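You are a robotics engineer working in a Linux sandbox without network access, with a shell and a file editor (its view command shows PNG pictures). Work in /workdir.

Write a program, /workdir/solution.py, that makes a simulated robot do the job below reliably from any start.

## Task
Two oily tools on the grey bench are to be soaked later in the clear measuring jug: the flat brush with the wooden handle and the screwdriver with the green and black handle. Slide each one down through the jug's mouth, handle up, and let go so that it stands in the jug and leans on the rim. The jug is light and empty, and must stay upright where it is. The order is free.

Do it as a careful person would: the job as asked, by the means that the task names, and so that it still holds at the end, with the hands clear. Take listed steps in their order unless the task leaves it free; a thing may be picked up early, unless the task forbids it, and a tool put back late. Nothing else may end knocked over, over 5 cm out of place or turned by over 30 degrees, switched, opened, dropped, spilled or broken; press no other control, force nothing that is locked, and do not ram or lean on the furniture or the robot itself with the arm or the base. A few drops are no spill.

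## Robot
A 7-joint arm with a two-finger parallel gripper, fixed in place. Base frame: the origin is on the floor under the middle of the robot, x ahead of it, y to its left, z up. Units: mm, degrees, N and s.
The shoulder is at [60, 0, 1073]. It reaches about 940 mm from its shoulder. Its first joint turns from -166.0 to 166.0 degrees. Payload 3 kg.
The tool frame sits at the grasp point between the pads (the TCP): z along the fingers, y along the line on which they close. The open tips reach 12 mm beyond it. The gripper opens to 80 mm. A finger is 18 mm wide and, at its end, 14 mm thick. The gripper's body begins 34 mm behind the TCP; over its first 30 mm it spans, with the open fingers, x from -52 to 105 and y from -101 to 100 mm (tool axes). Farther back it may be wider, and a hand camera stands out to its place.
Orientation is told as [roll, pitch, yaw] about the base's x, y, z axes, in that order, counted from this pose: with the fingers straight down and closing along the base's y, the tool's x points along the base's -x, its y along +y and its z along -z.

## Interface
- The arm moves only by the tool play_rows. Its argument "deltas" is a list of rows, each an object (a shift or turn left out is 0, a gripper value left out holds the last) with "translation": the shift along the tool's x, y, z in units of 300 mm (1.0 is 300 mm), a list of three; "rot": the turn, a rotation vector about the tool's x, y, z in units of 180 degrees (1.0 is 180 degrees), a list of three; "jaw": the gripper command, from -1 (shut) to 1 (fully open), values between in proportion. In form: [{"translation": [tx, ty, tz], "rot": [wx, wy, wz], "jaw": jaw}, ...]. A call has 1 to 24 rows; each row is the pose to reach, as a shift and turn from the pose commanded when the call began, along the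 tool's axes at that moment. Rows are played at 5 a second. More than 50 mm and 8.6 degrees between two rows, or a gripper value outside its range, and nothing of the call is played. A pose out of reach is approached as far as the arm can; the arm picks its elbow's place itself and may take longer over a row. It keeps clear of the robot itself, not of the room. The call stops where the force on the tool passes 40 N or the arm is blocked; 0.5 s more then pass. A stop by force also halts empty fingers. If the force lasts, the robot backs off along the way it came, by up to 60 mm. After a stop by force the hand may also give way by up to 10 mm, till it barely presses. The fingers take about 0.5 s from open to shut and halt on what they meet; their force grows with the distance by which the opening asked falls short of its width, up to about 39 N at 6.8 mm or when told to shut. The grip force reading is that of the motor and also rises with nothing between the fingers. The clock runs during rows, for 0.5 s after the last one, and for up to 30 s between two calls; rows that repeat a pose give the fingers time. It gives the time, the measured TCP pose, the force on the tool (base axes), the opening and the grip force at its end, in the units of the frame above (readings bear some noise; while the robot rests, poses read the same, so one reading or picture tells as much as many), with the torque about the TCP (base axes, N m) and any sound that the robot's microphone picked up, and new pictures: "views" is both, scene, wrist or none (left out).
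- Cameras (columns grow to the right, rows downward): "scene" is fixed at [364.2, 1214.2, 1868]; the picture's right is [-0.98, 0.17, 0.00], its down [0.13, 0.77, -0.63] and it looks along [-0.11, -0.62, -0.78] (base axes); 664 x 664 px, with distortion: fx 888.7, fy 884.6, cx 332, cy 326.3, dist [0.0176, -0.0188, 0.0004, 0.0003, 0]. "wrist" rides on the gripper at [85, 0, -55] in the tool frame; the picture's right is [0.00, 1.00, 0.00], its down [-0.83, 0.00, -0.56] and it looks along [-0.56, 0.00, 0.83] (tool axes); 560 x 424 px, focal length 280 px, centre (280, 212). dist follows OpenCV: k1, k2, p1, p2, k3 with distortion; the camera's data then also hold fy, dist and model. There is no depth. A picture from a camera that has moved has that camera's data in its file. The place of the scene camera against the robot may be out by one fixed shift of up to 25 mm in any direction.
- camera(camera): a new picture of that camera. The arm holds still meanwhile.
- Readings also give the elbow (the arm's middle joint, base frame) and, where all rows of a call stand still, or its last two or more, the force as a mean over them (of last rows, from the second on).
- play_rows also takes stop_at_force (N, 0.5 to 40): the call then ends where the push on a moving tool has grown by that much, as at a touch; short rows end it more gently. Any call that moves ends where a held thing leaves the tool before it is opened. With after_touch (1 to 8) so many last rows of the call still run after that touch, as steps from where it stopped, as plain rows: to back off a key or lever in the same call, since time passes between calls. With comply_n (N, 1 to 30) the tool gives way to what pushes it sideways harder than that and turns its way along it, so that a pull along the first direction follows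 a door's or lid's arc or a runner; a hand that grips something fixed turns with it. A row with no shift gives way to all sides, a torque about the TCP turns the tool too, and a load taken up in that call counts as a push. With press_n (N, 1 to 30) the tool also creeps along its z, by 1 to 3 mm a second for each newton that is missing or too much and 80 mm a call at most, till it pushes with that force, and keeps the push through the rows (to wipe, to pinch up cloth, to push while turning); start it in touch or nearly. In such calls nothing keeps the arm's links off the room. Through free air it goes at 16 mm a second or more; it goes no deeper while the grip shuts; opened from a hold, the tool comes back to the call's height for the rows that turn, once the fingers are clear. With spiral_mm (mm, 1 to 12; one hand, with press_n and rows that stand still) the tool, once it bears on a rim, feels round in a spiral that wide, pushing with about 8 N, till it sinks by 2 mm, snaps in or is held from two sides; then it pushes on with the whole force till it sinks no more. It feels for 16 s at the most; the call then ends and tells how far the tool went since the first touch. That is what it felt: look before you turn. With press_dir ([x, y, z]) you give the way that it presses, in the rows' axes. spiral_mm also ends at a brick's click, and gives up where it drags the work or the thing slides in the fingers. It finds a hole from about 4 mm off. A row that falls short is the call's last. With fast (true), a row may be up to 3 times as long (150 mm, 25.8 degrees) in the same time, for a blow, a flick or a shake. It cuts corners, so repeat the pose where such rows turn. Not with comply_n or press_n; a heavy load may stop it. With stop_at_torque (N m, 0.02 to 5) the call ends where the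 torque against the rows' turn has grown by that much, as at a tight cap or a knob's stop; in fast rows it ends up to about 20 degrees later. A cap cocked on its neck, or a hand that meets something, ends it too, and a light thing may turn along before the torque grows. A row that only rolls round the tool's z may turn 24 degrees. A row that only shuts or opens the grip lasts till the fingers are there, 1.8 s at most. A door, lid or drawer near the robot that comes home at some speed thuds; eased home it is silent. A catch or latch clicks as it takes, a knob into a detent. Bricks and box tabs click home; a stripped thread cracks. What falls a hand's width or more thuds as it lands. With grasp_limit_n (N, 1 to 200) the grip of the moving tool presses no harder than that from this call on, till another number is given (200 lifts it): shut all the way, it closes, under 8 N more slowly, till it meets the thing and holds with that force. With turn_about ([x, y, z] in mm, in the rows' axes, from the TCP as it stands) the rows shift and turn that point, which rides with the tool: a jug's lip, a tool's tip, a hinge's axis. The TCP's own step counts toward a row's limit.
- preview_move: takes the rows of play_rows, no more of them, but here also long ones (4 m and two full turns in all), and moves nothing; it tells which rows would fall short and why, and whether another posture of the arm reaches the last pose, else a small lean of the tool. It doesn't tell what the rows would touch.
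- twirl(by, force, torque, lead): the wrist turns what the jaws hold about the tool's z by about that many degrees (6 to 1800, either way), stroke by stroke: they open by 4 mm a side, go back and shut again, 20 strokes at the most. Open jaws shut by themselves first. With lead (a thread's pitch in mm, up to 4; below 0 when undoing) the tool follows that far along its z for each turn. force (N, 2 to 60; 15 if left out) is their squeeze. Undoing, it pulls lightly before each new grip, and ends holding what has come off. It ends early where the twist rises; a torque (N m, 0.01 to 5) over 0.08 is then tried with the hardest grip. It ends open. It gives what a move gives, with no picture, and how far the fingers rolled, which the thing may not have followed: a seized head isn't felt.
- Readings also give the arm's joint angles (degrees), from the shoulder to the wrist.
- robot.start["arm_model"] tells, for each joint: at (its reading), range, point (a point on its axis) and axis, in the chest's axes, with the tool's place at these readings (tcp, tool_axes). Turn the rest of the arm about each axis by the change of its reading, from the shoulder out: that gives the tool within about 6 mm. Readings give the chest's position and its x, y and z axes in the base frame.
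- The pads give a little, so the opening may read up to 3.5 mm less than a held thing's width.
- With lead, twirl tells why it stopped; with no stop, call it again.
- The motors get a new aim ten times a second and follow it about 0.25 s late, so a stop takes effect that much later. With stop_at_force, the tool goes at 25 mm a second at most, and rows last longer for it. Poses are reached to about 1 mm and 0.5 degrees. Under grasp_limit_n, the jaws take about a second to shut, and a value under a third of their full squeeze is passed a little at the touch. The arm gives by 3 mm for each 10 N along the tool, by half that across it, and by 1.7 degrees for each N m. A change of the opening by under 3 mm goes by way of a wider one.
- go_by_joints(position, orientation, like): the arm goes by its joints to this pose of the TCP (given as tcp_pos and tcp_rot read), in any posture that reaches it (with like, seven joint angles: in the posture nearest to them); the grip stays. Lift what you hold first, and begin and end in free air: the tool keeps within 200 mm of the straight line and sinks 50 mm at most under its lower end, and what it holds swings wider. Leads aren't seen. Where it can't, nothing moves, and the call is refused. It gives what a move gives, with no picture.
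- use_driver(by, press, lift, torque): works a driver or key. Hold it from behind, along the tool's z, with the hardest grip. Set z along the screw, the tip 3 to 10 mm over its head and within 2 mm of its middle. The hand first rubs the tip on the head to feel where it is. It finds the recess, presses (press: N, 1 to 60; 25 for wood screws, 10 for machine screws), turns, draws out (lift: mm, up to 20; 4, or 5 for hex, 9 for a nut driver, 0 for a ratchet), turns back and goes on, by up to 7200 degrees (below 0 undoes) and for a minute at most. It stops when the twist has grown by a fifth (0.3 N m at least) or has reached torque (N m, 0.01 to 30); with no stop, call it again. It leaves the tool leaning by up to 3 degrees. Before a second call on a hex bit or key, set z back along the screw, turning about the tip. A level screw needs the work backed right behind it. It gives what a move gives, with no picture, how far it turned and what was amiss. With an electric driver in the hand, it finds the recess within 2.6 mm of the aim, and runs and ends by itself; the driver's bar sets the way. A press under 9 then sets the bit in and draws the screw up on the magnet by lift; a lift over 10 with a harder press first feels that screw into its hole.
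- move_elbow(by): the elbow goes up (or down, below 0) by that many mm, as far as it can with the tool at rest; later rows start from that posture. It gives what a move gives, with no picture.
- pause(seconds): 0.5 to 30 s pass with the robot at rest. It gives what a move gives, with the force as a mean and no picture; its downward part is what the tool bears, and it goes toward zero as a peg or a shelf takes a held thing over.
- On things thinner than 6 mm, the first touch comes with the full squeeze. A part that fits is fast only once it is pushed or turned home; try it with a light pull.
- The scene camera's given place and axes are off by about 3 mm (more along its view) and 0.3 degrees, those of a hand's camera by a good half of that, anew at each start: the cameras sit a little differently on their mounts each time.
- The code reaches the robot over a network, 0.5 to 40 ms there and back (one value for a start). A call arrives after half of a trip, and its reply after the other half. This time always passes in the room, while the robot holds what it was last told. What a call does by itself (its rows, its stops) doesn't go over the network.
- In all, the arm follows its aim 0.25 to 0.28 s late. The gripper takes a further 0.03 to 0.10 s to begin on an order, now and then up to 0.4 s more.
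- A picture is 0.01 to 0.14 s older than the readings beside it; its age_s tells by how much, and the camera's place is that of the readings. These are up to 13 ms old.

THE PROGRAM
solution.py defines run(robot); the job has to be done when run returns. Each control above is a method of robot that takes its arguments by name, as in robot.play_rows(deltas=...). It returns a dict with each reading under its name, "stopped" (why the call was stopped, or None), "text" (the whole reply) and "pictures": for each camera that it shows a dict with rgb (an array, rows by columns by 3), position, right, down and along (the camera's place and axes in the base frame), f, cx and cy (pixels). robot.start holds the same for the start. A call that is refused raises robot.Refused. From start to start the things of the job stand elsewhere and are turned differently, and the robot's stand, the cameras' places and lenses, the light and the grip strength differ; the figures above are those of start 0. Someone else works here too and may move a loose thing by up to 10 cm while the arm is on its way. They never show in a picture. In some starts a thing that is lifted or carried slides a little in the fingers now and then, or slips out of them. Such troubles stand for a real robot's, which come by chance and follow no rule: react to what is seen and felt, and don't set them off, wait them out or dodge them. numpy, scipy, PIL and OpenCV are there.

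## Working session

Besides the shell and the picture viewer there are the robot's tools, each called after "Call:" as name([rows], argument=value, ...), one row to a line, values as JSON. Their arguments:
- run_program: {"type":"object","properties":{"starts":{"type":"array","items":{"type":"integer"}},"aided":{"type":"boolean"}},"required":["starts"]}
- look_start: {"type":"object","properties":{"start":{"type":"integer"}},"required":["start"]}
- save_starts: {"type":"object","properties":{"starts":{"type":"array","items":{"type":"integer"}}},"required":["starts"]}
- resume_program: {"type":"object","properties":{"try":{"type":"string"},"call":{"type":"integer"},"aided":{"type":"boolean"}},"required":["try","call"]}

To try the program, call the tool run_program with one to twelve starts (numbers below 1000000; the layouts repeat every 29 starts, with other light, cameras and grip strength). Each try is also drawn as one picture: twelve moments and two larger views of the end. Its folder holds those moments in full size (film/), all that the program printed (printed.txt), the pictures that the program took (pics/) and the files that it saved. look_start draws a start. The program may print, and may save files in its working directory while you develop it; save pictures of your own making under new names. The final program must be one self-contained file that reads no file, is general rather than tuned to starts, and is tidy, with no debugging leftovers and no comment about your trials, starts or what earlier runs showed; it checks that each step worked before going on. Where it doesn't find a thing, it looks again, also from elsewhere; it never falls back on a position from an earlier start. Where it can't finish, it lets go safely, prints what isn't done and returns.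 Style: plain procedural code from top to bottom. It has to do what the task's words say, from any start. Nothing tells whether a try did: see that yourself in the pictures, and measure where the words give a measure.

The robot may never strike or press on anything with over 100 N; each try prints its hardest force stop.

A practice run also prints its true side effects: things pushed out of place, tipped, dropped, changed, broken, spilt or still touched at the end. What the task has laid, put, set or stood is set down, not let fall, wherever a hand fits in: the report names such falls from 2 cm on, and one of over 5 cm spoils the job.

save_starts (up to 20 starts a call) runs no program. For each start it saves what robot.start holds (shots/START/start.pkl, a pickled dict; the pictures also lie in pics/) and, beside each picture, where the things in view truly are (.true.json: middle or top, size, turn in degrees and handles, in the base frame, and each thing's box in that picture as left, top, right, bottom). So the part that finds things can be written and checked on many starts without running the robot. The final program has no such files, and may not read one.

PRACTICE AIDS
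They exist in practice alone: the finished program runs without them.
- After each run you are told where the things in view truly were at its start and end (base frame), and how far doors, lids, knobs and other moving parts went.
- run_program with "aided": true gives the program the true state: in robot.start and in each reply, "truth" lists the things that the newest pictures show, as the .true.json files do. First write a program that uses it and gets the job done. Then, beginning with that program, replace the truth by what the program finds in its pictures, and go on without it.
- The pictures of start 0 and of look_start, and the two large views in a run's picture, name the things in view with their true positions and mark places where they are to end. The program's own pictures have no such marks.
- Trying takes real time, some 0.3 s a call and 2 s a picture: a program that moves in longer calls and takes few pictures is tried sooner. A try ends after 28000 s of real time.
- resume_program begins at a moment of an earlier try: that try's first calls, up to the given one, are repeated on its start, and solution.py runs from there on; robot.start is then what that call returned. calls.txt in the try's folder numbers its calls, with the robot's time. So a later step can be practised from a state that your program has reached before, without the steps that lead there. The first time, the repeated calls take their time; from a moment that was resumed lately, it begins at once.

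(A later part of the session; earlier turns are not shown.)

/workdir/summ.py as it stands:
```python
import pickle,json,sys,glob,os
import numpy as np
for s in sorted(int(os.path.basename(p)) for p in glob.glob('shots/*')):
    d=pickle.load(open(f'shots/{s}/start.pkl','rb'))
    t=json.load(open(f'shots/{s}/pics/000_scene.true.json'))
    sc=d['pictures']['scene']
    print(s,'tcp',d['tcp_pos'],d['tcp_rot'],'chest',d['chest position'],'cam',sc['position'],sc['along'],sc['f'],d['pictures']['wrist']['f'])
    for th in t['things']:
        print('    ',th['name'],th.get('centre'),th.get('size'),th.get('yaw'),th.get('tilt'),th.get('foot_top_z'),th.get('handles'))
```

View /workdir/v/a.png

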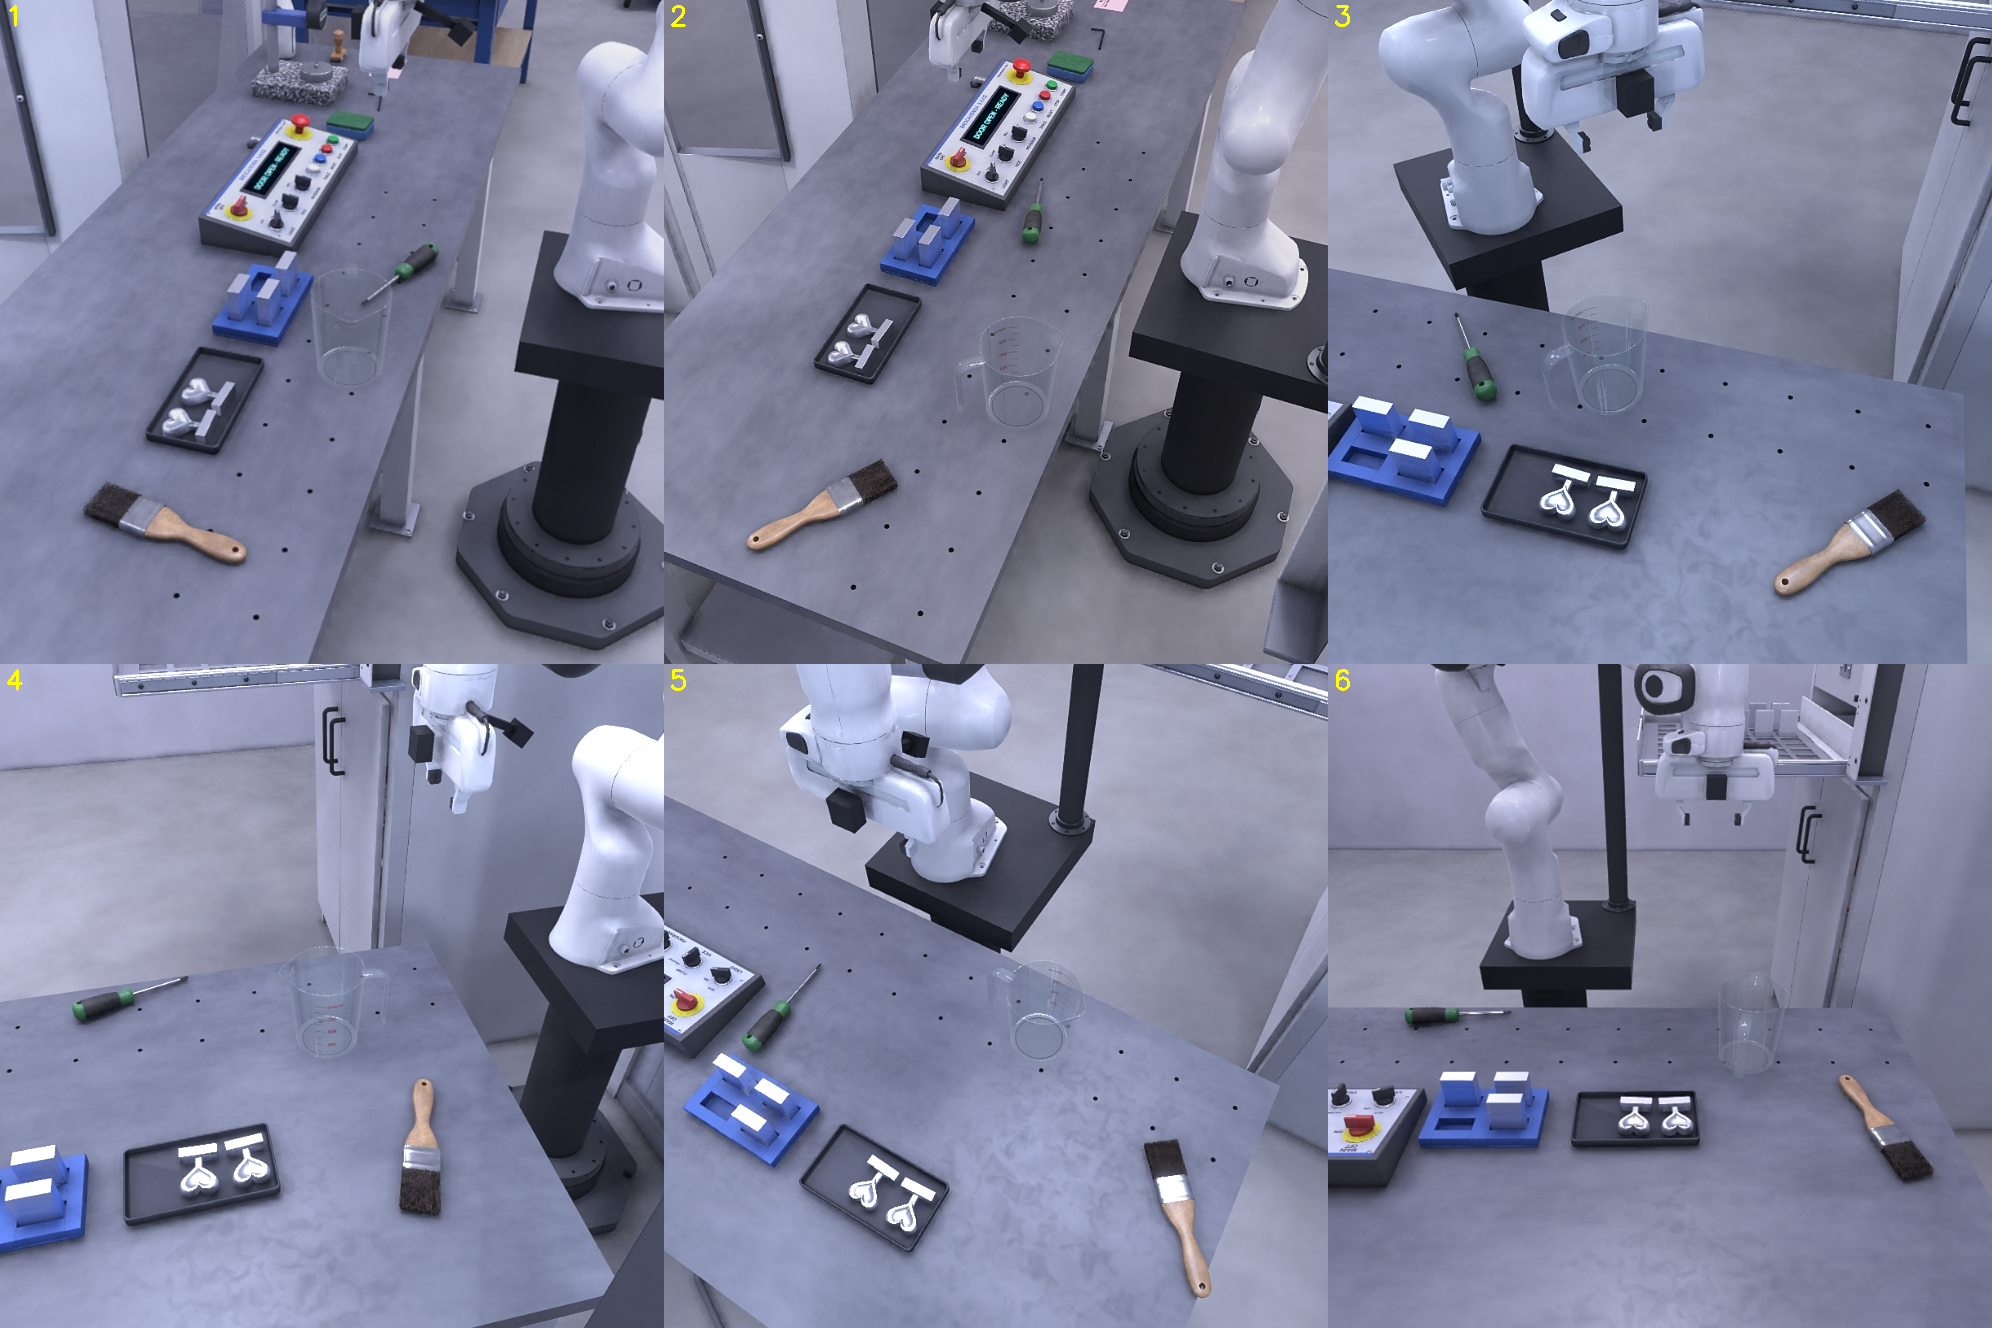

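View /workdir/v/b.png

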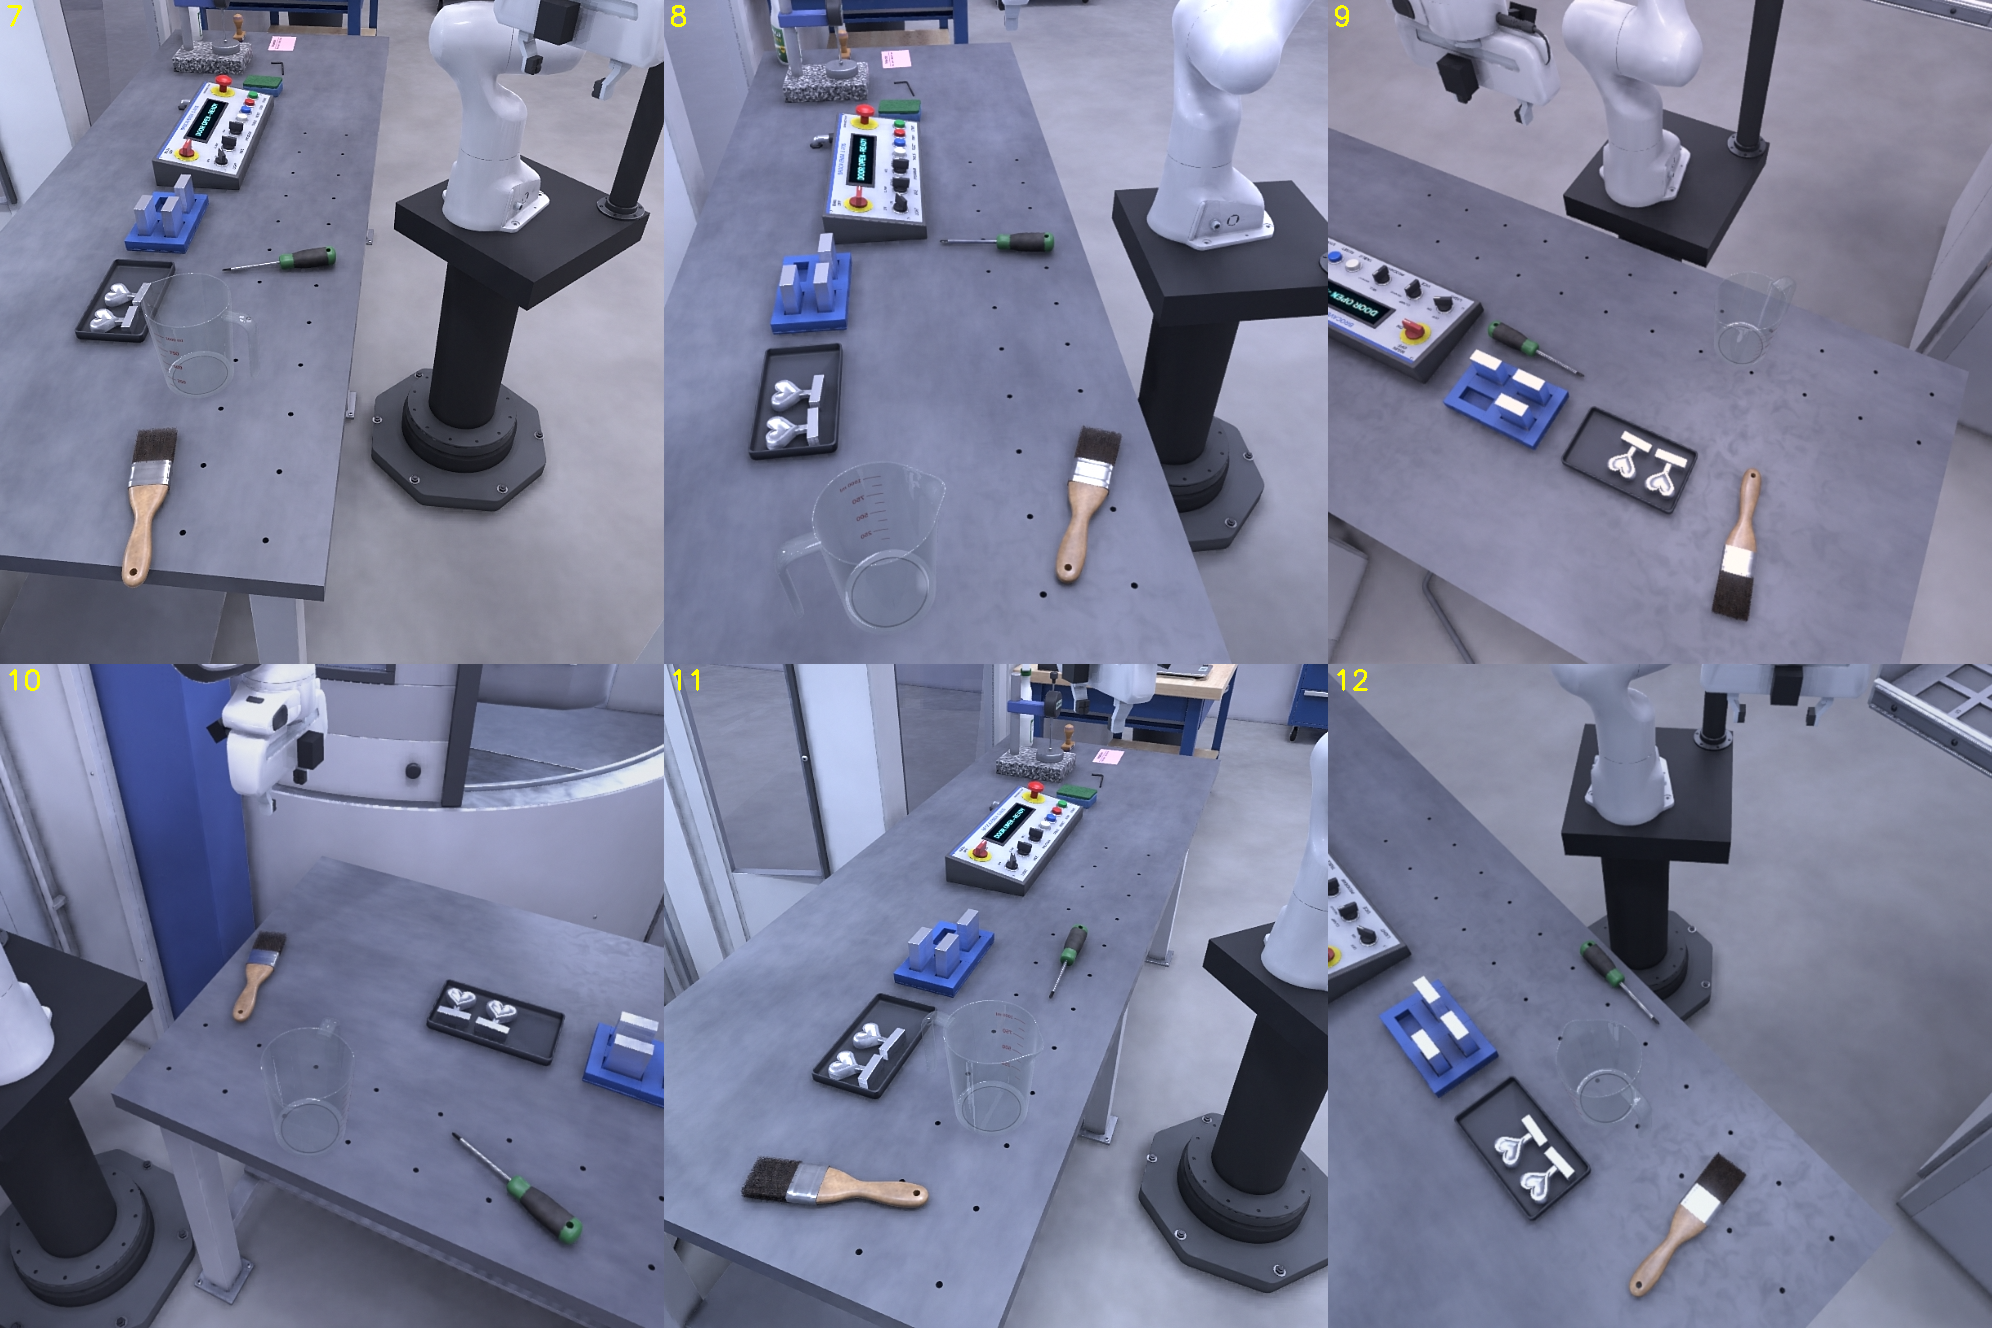

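View /workdir/v/c.png

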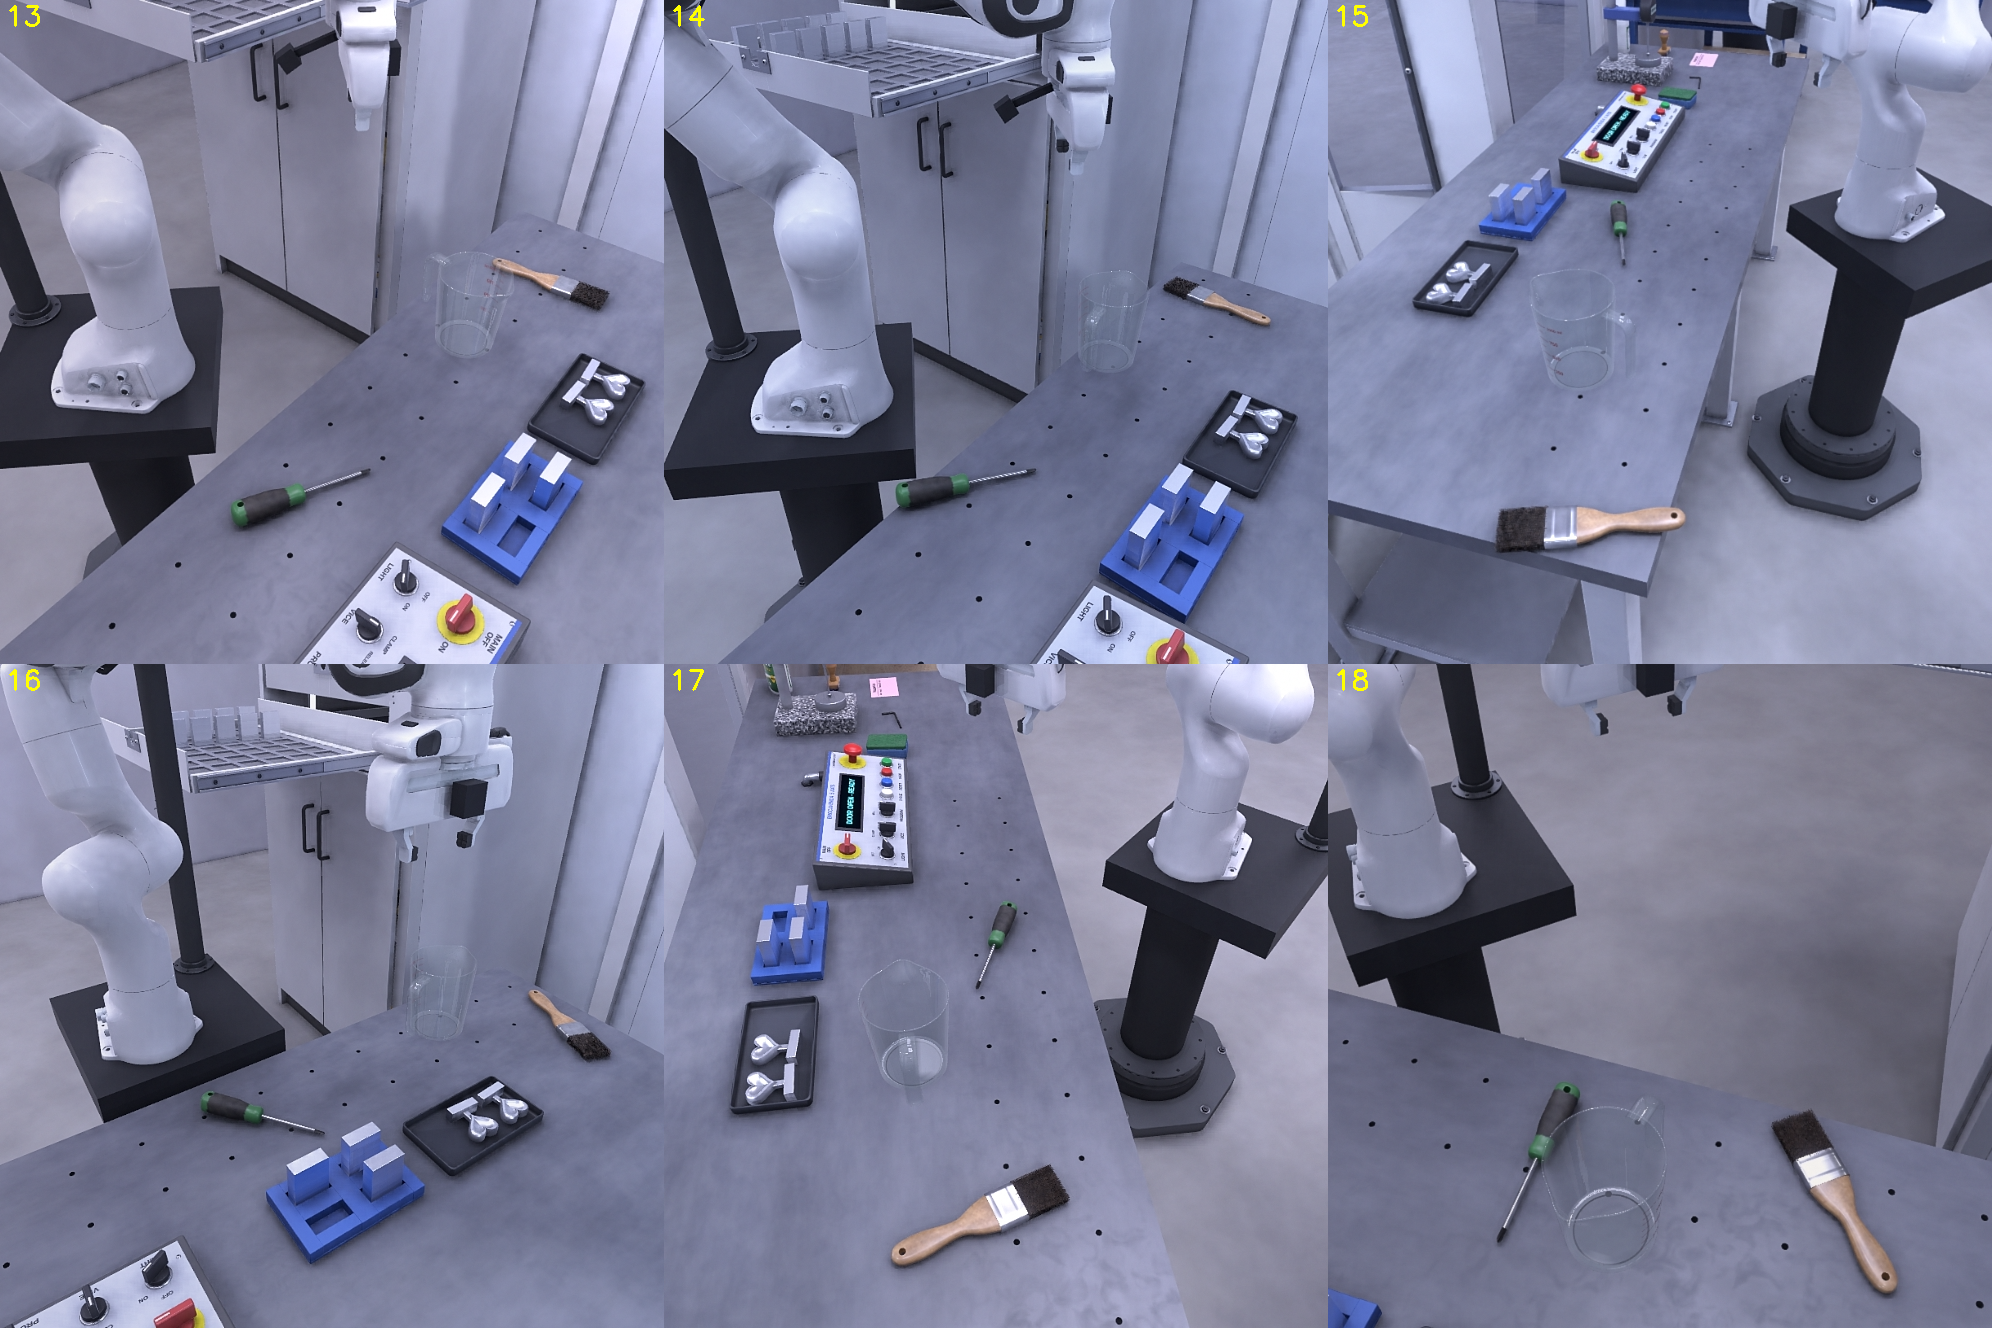

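View /workdir/v/d.png

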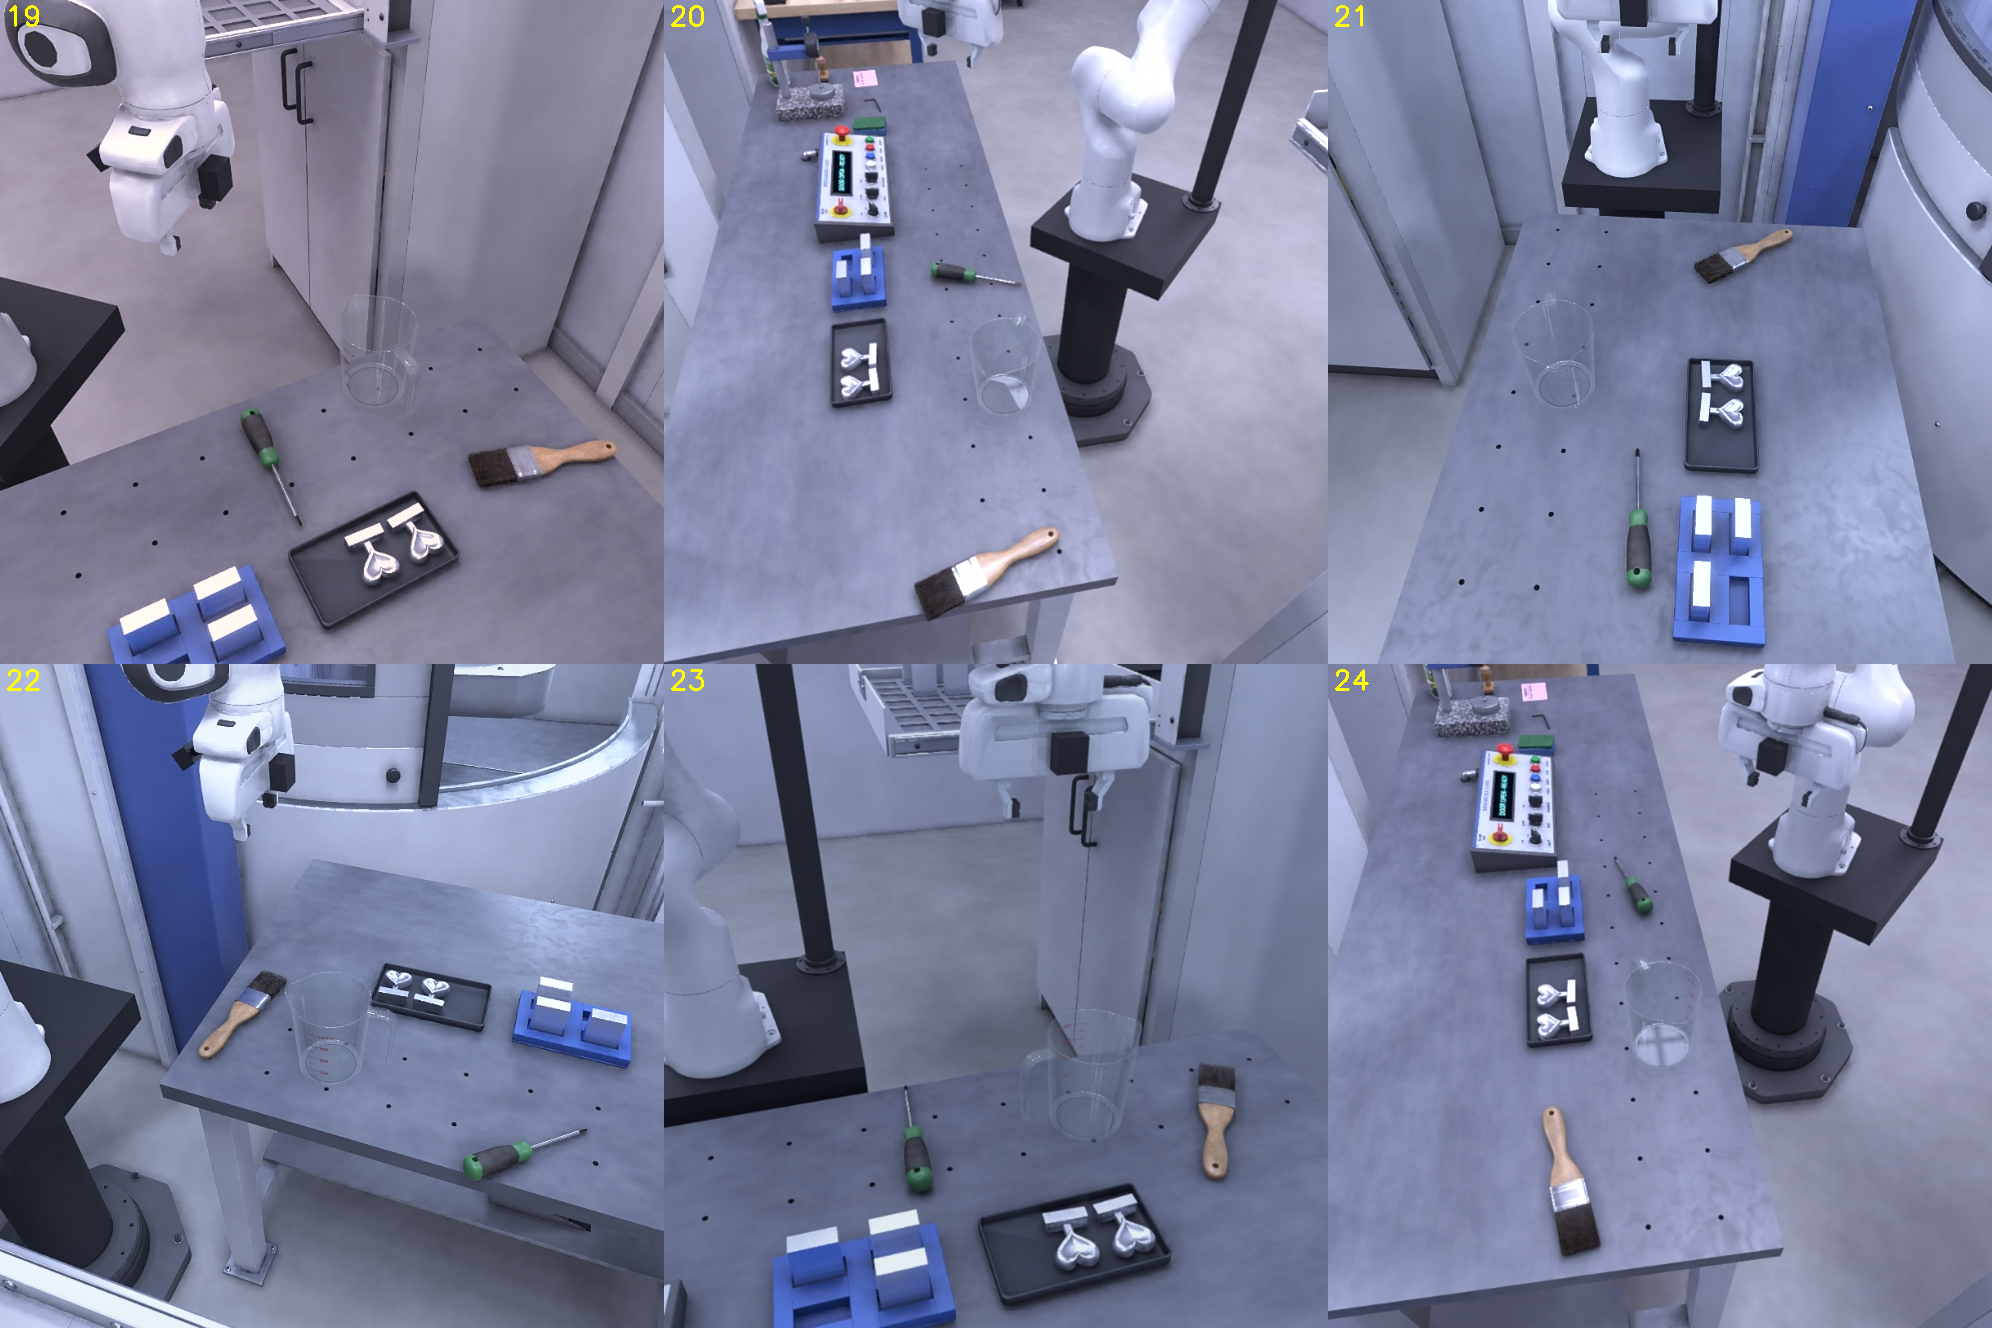

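View /workdir/v/e.png

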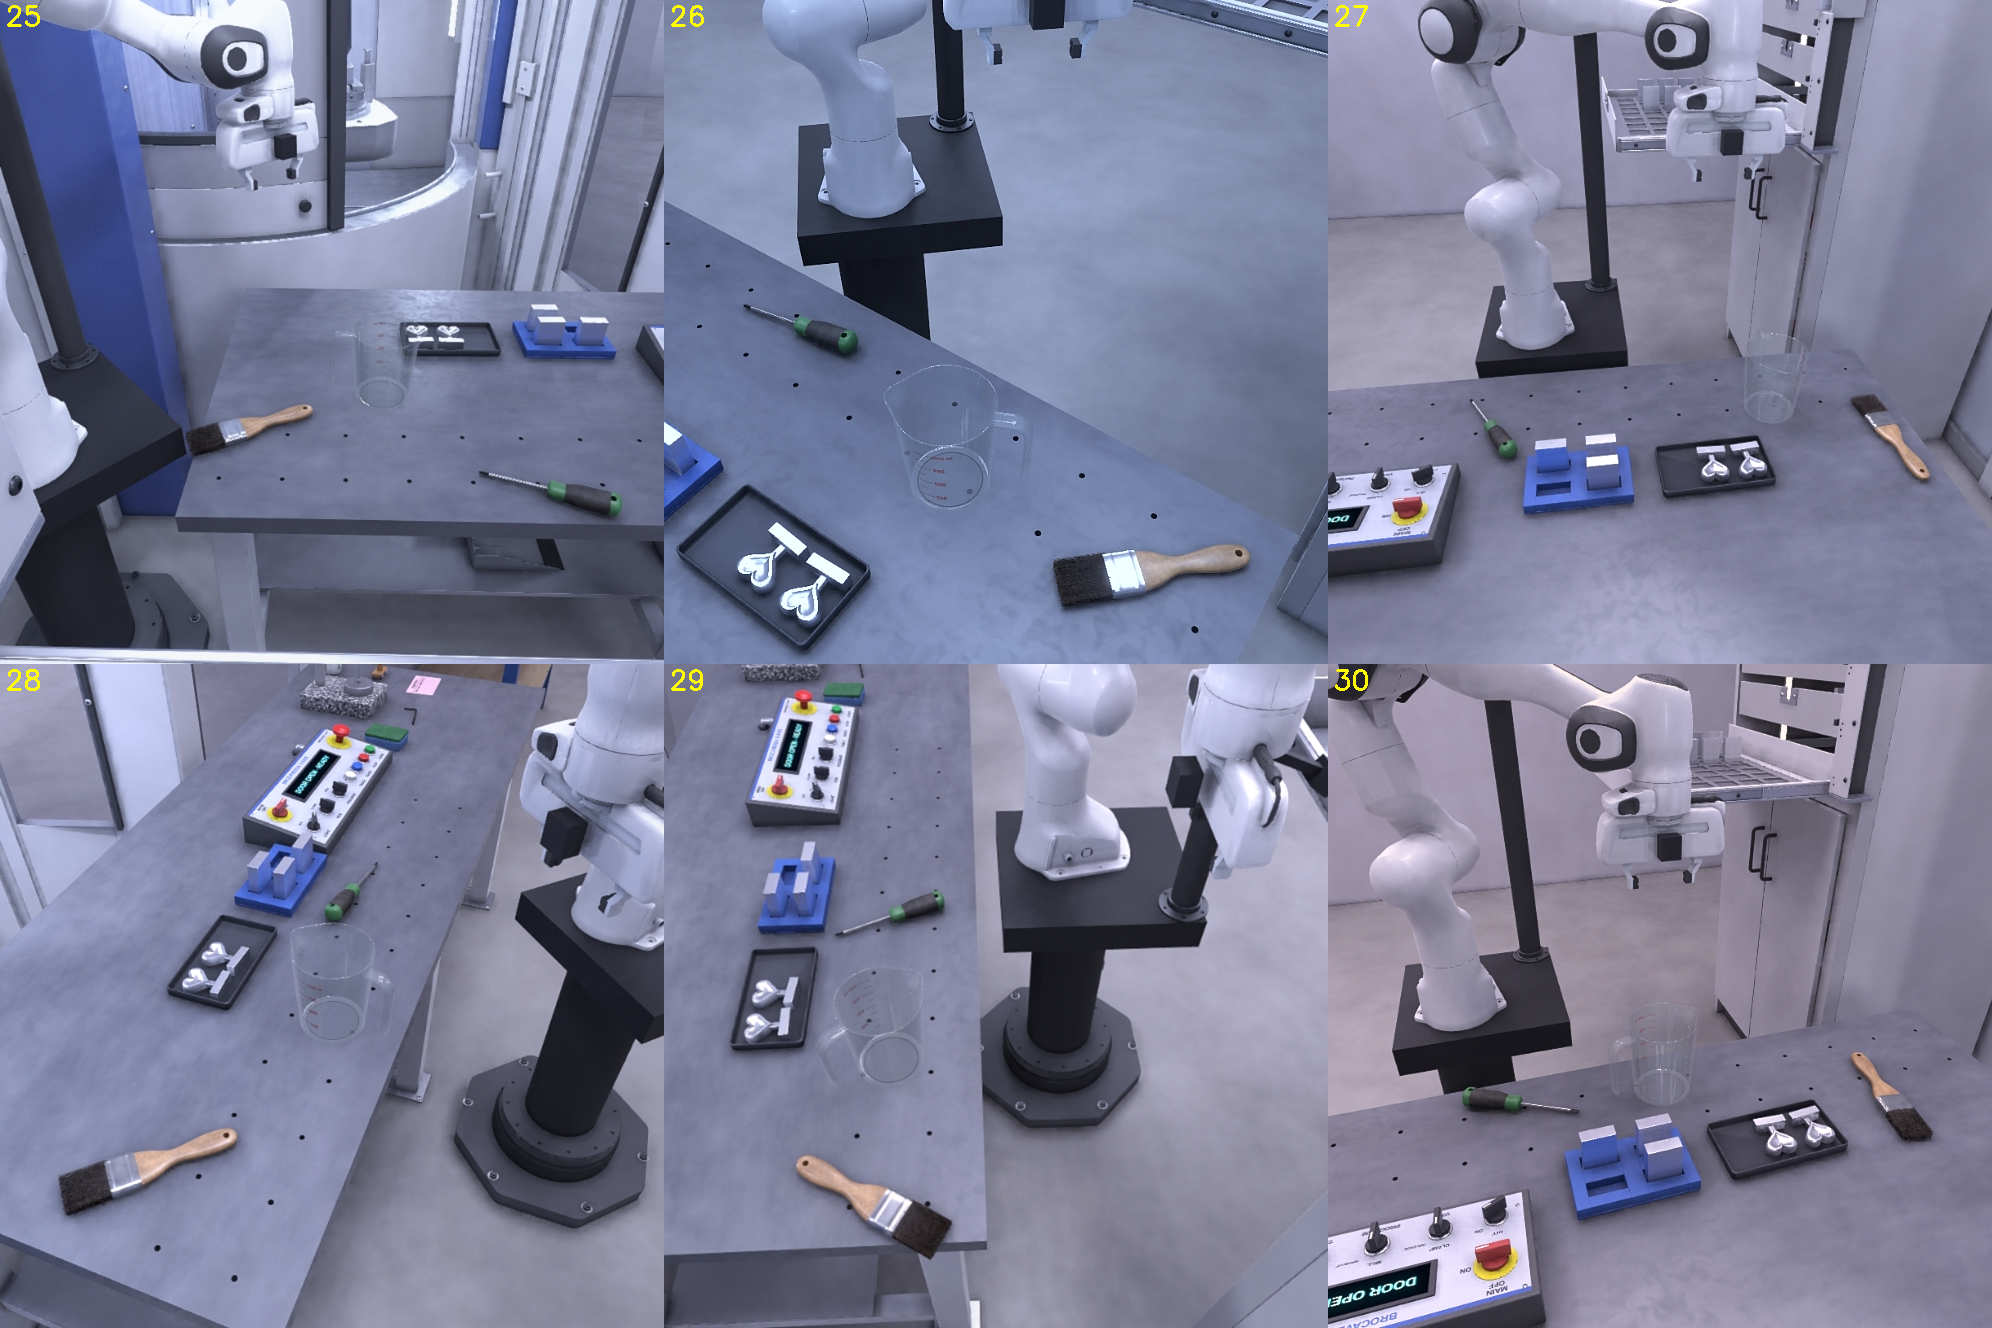

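```bash
cd /workdir; cat > solution.py <<'E'
import numpy as np, pickle, os, time
from scipy.spatial.transform import Rotation as Rot
R0=np.diag([-1.,1.,-1.])
def pose(r): return np.array(r['tcp_pos']), Rot.from_euler('xyz',r['tcp_rot'],degrees=True).as_matrix()@R0
def rpy(R): return [float(a) for a in Rot.from_matrix(R@R0.T).as_euler('xyz',degrees=True)]
def cam_down(xy,h,yaw,tilt=34.2):
    R=Rot.from_euler('z',yaw,degrees=True).as_matrix()@R0@Rot.from_euler('y',tilt,degrees=True).as_matrix()
    c=np.array([xy[0],xy[1],730+h]); 
    return c-R@np.array([85,0,-55.]),R
def run(robot):
    print(os.getcwd(), os.listdir('.'), os.path.exists('/workdir/summ.py'), os.cpu_count())
    print(dir(robot))
    print(robot.start['truth'])
    T={t['name']:t for t in robot.start['truth']} if isinstance(robot.start['truth'],list) else None
    log=[]
    def go(p,R,scene=False):
        try:
            r=robot.go_by_joints(position=[float(a) for a in p],orientation=rpy(R))
        except robot.Refused as e:
            print('refused',e); return
        print(r['text'])
        c=robot.camera(camera='wrist'); log.append(c)
        if scene: log.append(robot.camera(camera='scene'))
        return c
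    c=go(*cam_down((345,475),380,0))
    print(c['text']); print(c.keys())
    go(*cam_down((345,475),290,0))
    go(*cam_down((364,178),200,22-90))
    go(*cam_down((364,178),200,22))
    go(*cam_down((359,695),190,60))
    go(*cam_down((359,695),300,60))
    # side view of the jug
    go(np.array([345+60,475-170,900.]),Rot.from_euler('z',100,degrees=True).as_matrix()@R0@Rot.from_euler('y',-30,degrees=True).as_matrix())
    # hand near the scene camera
    go(np.array([330,650,1250.]),Rot.from_euler('z',-10,degrees=True).as_matrix()@R0@Rot.from_euler('x',-45,degrees=True).as_matrix(),True)
    go(np.array([330,700,1280.]),Rot.from_euler('z',-10,degrees=True).as_matrix()@R0@Rot.from_euler('x',-90,degrees=True).as_matrix(),True)
    pickle.dump(log,open('log.pkl','wb'))
E
```

```text
(no output)
```

Call:
run_program(starts=[0], aided=true)

```text
start 0: the program ran to its end; ended at 20 s after 18 calls; force stops 0; side effects: none; picture: runs/003_start0/film.png
truly, at the start (base frame, mm): chip brush middle [359.0, 695.0, 738.0], turned 150.0 degrees; measuring jug middle [356.0, 484.0, 802.0], turned 40.0 degrees; cross screwdriver middle [364.0, 178.0, 745.0], turned 22.0 degrees
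truly, at the end (base frame, mm): chip brush middle [359.0, 695.0, 738.0], turned 150.0 degrees; measuring jug middle [356.0, 484.0, 802.0], turned 40.0 degrees; cross screwdriver middle [364.0, 178.0, 745.0], turned 22.0 degrees
truly, parts that move: light switch turns from 0 (shut) to 60 (open) degrees: 60 at the start, 60 to 60 on the way, 60 at the end; main switch turns from 0 (shut) to 90 (open) degrees: 90 at the start, 90 to 90 on the way, 90 at the end; vice switch turns from 0 (shut) to 60 (open) degrees: 0 at the start, 0 to 0 on the way, 0 at the end
ce: [0.1, 1.0, 0.6]
ft_torque: [0.01, -0.01, 0.01]
width: 80.0
finger_force: 0.1
joint angles: [24.2, 23.3, 27.0, 98.0, 15.9, 83.7, 46.1]
elbow: [222.0, 115.1, 1332.9]
chest position: [-0.0, 0.1, 1072.9]
chest axes: [[1.0, 0.0, 0.0], [0.0, 1.0, 0.0], [0.0, 0.0, 1.0]]
taken
dict_keys(['stopped', 'text', 'taken', 'truth', 'pictures'])
time: 4.3
tcp_pos: [384.4, 475.1, 927.0]
tcp_rot: [0.2, 34.3, 0.3]
force: [0.3, 0.3, -0.9]
ft_torque: [0.02, 0.04, 0.02]
width: 80.0
finger_force: 0.1
joint angles: [31.3, 28.8, 19.1, 101.9, 17.2, 74.4, 41.6]
elbow: [236.4, 135.8, 1311.6]
chest position: [-0.0, 0.1, 1072.9]
chest axes: [[1.0, 0.0, 0.0], [0.0, 1.0, 0.0], [0.0, 0.0, 1.0]]
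time: 6.6
tcp_pos: [378.6, 140.7, 836.2]
tcp_rot: [0.0, 34.3, -68.0]
force: [0.6, -0.6, 0.6]
ft_torque: [-0.05, 0.0, -0.02]
width: 80.0
finger_force: 0.0
joint angles: [15.1, 3.2, -1.0, 157.2, 57.7, 41.3, 30.3]
elbow: [157.6, 24.8, 1384.3]
chest position: [-0.1, -0.0, 1072.9]
chest axes: [[1.0, -0.0001, 0.0001], [0.0001, 1.0, 0.0], [-0.0001, 0.0, 1.0]]
time: 8.4
tcp_pos: [400.6, 192.9, 836.8]
tcp_rot: [0.1, 34.3, 22.4]
force: [0.0, 0.4, -0.2]
ft_torque: [0.02, -0.02, -0.01]
width: 80.0
finger_force: 0.1
joint angles: [48.5, 18.4, -20.0, 132.9, 10.2, 64.6, -2.1]
elbow: [195.5, 105.7, 1346.7]
chest position: [-0.0, 0.1, 1072.9]
chest axes: [[1.0, 0.0001, 0.0], [-0.0001, 1.0, 0.0], [0.0, 0.0, 1.0]]
refused it found no way there; nothing moved
refused it found no way there; nothing moved
time: 11.8
tcp_pos: [405.2, 304.7, 899.9]
tcp_rot: [-0.1, -30.0, 100.0]
force: [0.8, 1.0, -0.4]
ft_torque: [0.0, -0.02, 0.02]
width: 80.0
finger_force: 0.0
joint angles: [39.8, 1.4, -1.2, 148.0, 61.9, 29.9, -116.3]
elbow: [132.3, 56.7, 1386.2]
chest position: [-0.0, 0.1, 1072.9]
chest axes: [[1.0, 0.0, 0.0], [0.0, 1.0, 0.0], [0.0, 0.0, 1.0]]
time: 16.7
tcp_pos: [330.0, 649.7, 1250.4]
tcp_rot: [44.8, -0.1, -9.8]
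force: [0.9, -0.3, 0.5]
ft_torque: [0.02, 0.0, -0.01]
width: 80.0
finger_force: 0.0
joint angles: [80.0, 4.7, -13.6, 103.2, 21.4, 29.8, 62.1]
elbow: [99.4, 100.8, 1379.4]
chest position: [-0.0, 0.1, 1072.9]
chest axes: [[1.0, 0.0, 0.0], [0.0, 1.0, 0.0], [0.0, 0.0, 1.0]]
time: 20.3
tcp_pos: [330.1, 699.8, 1280.5]
tcp_rot: [90.0, -0.2, -9.9]
force: [-0.1, 0.0, 0.2]
ft_torque: [0.01, -0.03, -0.02]
width: 80.0
finger_force: 0.0
joint angles: [68.9, 11.7, 1.1, 92.4, 143.8, 17.3, -55.4]
elbow: [111.5, 135.1, 1365.6]
chest position: [-0.0, 0.1, 1072.9]
chest axes: [[1.0, 0.0, 0.0], [0.0, 1.0, 0.0], [0.0, 0.0, 1.0]]
```

```bash
cd /workdir; ls -R runs/003_start0; head -c 1500 runs/003_start0/printed.txt; cat runs/003_start0/calls.txt | cut -c1-200
```

```text
runs/003_start0:
calls.txt
film
film.png
log.pkl
pics
printed.txt
solution.py

runs/003_start0/film:
00_0s.png
01_0s.png
02_7s.png
03_7s.png
04_12s.png
05_12s.png
06_17s.png
07_17s.png
08_20s.png
09_20s.png
10_20s.png
11_20s.png

runs/003_start0/pics:
000_scene.json
000_scene.png
000_wrist.json
000_wrist.png
002_wrist.json
002_wrist.png
004_wrist.json
004_wrist.png
007_wrist.json
007_wrist.png
009_wrist.json
009_wrist.png
014_wrist.json
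014_wrist.png
016_wrist.json
016_wrist.png
017_scene.json
017_scene.png
019_wrist.json
019_wrist.png
020_scene.json
020_scene.png
/workdir/runs/003_start0 ['.link', 'solution.py', 'printed.txt', 'pics'] True 2
['Refused', '__class__', '__delattr__', '__dict__', '__dir__', '__doc__', '__eq__', '__firstlineno__', '__format__', '__ge__', '__getattr__', '__getattribute__', '__getstate__', '__gt__', '__hash__', '__init__', '__init_subclass__', '__le__', '__lt__', '__module__', '__ne__', '__new__', '__reduce__', '__reduce_ex__', '__repr__', '__setattr__', '__sizeof__', '__static_attributes__', '__str__', '__subclasshook__', '__weakref__', '_answer', '_n', 'start']
[{'name': 'chip brush', 'centre': [359.0, 695.0, 738.0], 'size': [220.0, 51.0, 17.0], 'yaw': 150.0, 'tilt': 0, 'foot_top_z': [730.0, 747.0], 'handles': [[415.0, 662.0, 738.0]]}, {'name': 'measuring jug', 'centre': [356.0, 484.0, 802.0], 'size': [173.0, 120.0, 145.0], 'yaw': 40.0, 'tilt': 0, 'foot_top_z': [730.0, 875.0], 'handles': [[418.0, 536.0, 810.0]]}, {'name': 'cross screwdriver', 'centre': [364.0, 178.0, 745.0], 'size': [204.0, 34.0, 31.0], 'yaw': 22.0, 'tilt': 0, 'foot_top_z': [730.0, 761.0], 'handles': [[312.0, 157.0, 745.0]]}]
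time: 2.6
tcp_pos: [383.6, 475.1, 1016.5]
tcp_rot: [0.2, 34.3, 0.3]
force: [0.1, 1.0, 0.6]
ft_torque: [0.01, -0.01, 0.01]
width: 80.0
finger_force: 0.1
joint angles: [24.2, 23.3, 27.0, 98.0, 15.9, 83.7, 46.1]
elbow: [222.0, 115.1, 1332.9]
chest position: [-0.0, 0.1, 1072.9]
chest axes: [[1.0, 0.0, 0.0], [0.0, 1.0, 0.0], [0.0, 0.0, 1.0]]
taken
dict_keys(['stopped', 'text', 'taken', 'truth', 'pictures'])
time: 4.3
tcp_p1 2.6 s go_by_joints
2 2.6 s camera
3 4.3 s go_by_joints
4 4.3 s camera
5 6.6 s go_by_joints
6 6.6 s camera
7 8.4 s go_by_joints
8 8.4 s camera
9 11.8 s go_by_joints
10 11.8 s camera
11 16.7 s go_by_joints
12 16.7 s camera
13 16.7 s camera
14 20.3 s go_by_joints
15 20.3 s camera
16 20.3 s camera
```

View /workdir/runs/003_start0/film.png

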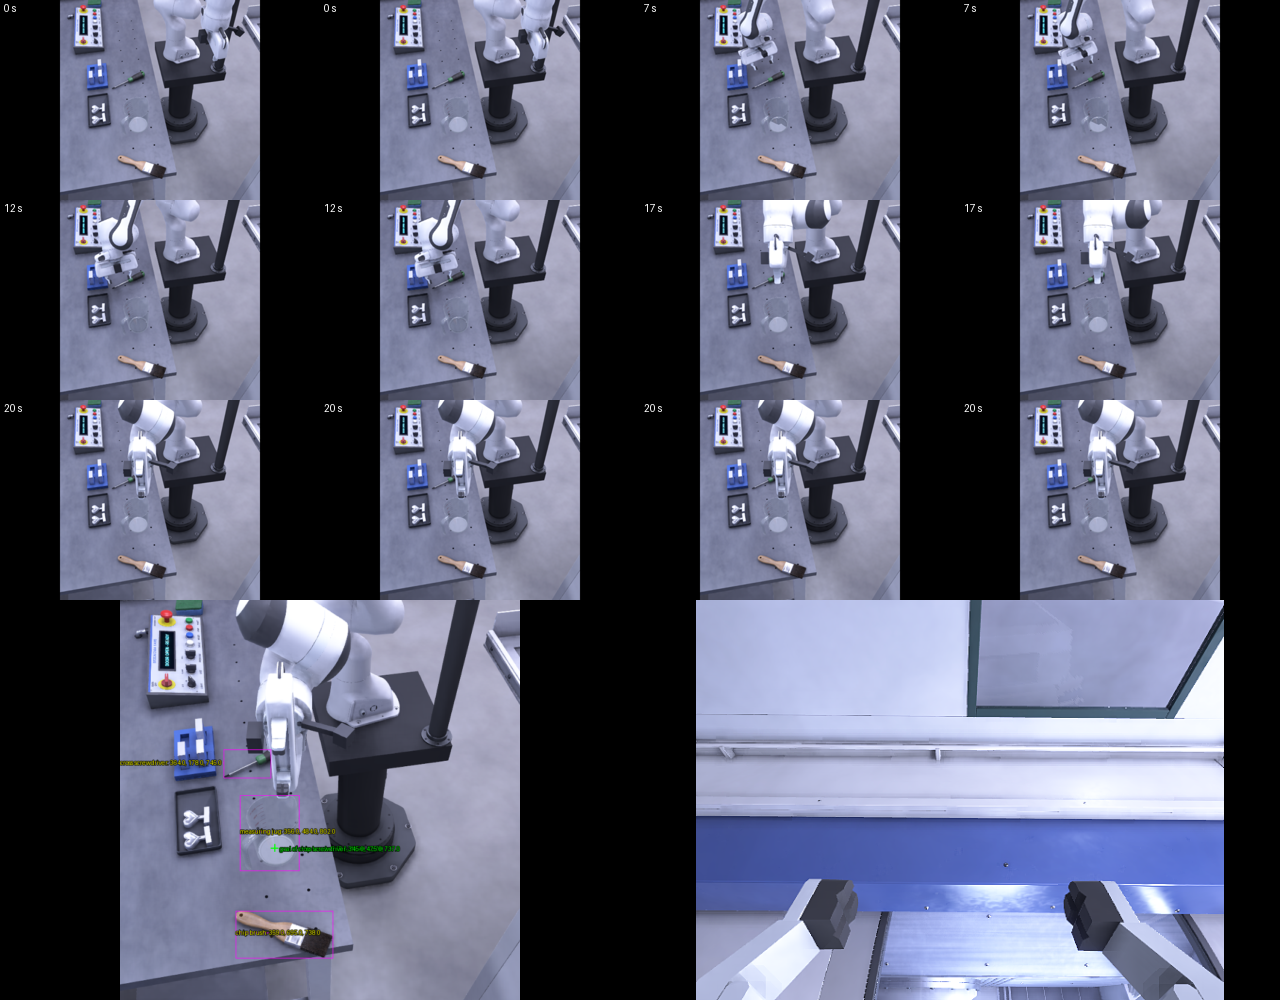

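```bash
cd /workdir; cat > tile.py <<'E'
import sys,cv2,numpy as np
out=sys.argv[1]; nc=int(sys.argv[2]); sc=float(sys.argv[3]); ims=[]
for f in sys.argv[4:]:
    im=cv2.imread(f); im=cv2.resize(im,None,fx=sc,fy=sc,interpolation=cv2.INTER_CUBIC if sc>1 else cv2.INTER_AREA)
    cv2.putText(im,'/'.join(f.split('/')[-3::2]),(5,15),0,0.5,(0,255,255),1); ims.append(im)
H=max(i.shape[0] for i in ims); W=max(i.shape[1] for i in ims)
ims=[np.pad(i,((0,H-i.shape[0]),(0,W-i.shape[1]),(0,0))) for i in ims]
while len(ims)%nc: ims.append(np.zeros_like(ims[0]))
cv2.imwrite(out,np.vstack([np.hstack(ims[i:i+nc]) for i in range(0,len(ims),nc)]))
E
P=runs/003_start0/pics; python3 tile.py v/a.png 2 1.6 $P/002_wrist.png $P/004_wrist.png $P/007_wrist.png $P/014_wrist.png; python3 tile.py v/b.png 2 1.3 $P/017_scene.png $P/020_scene.png
```

```text
(no output)
```

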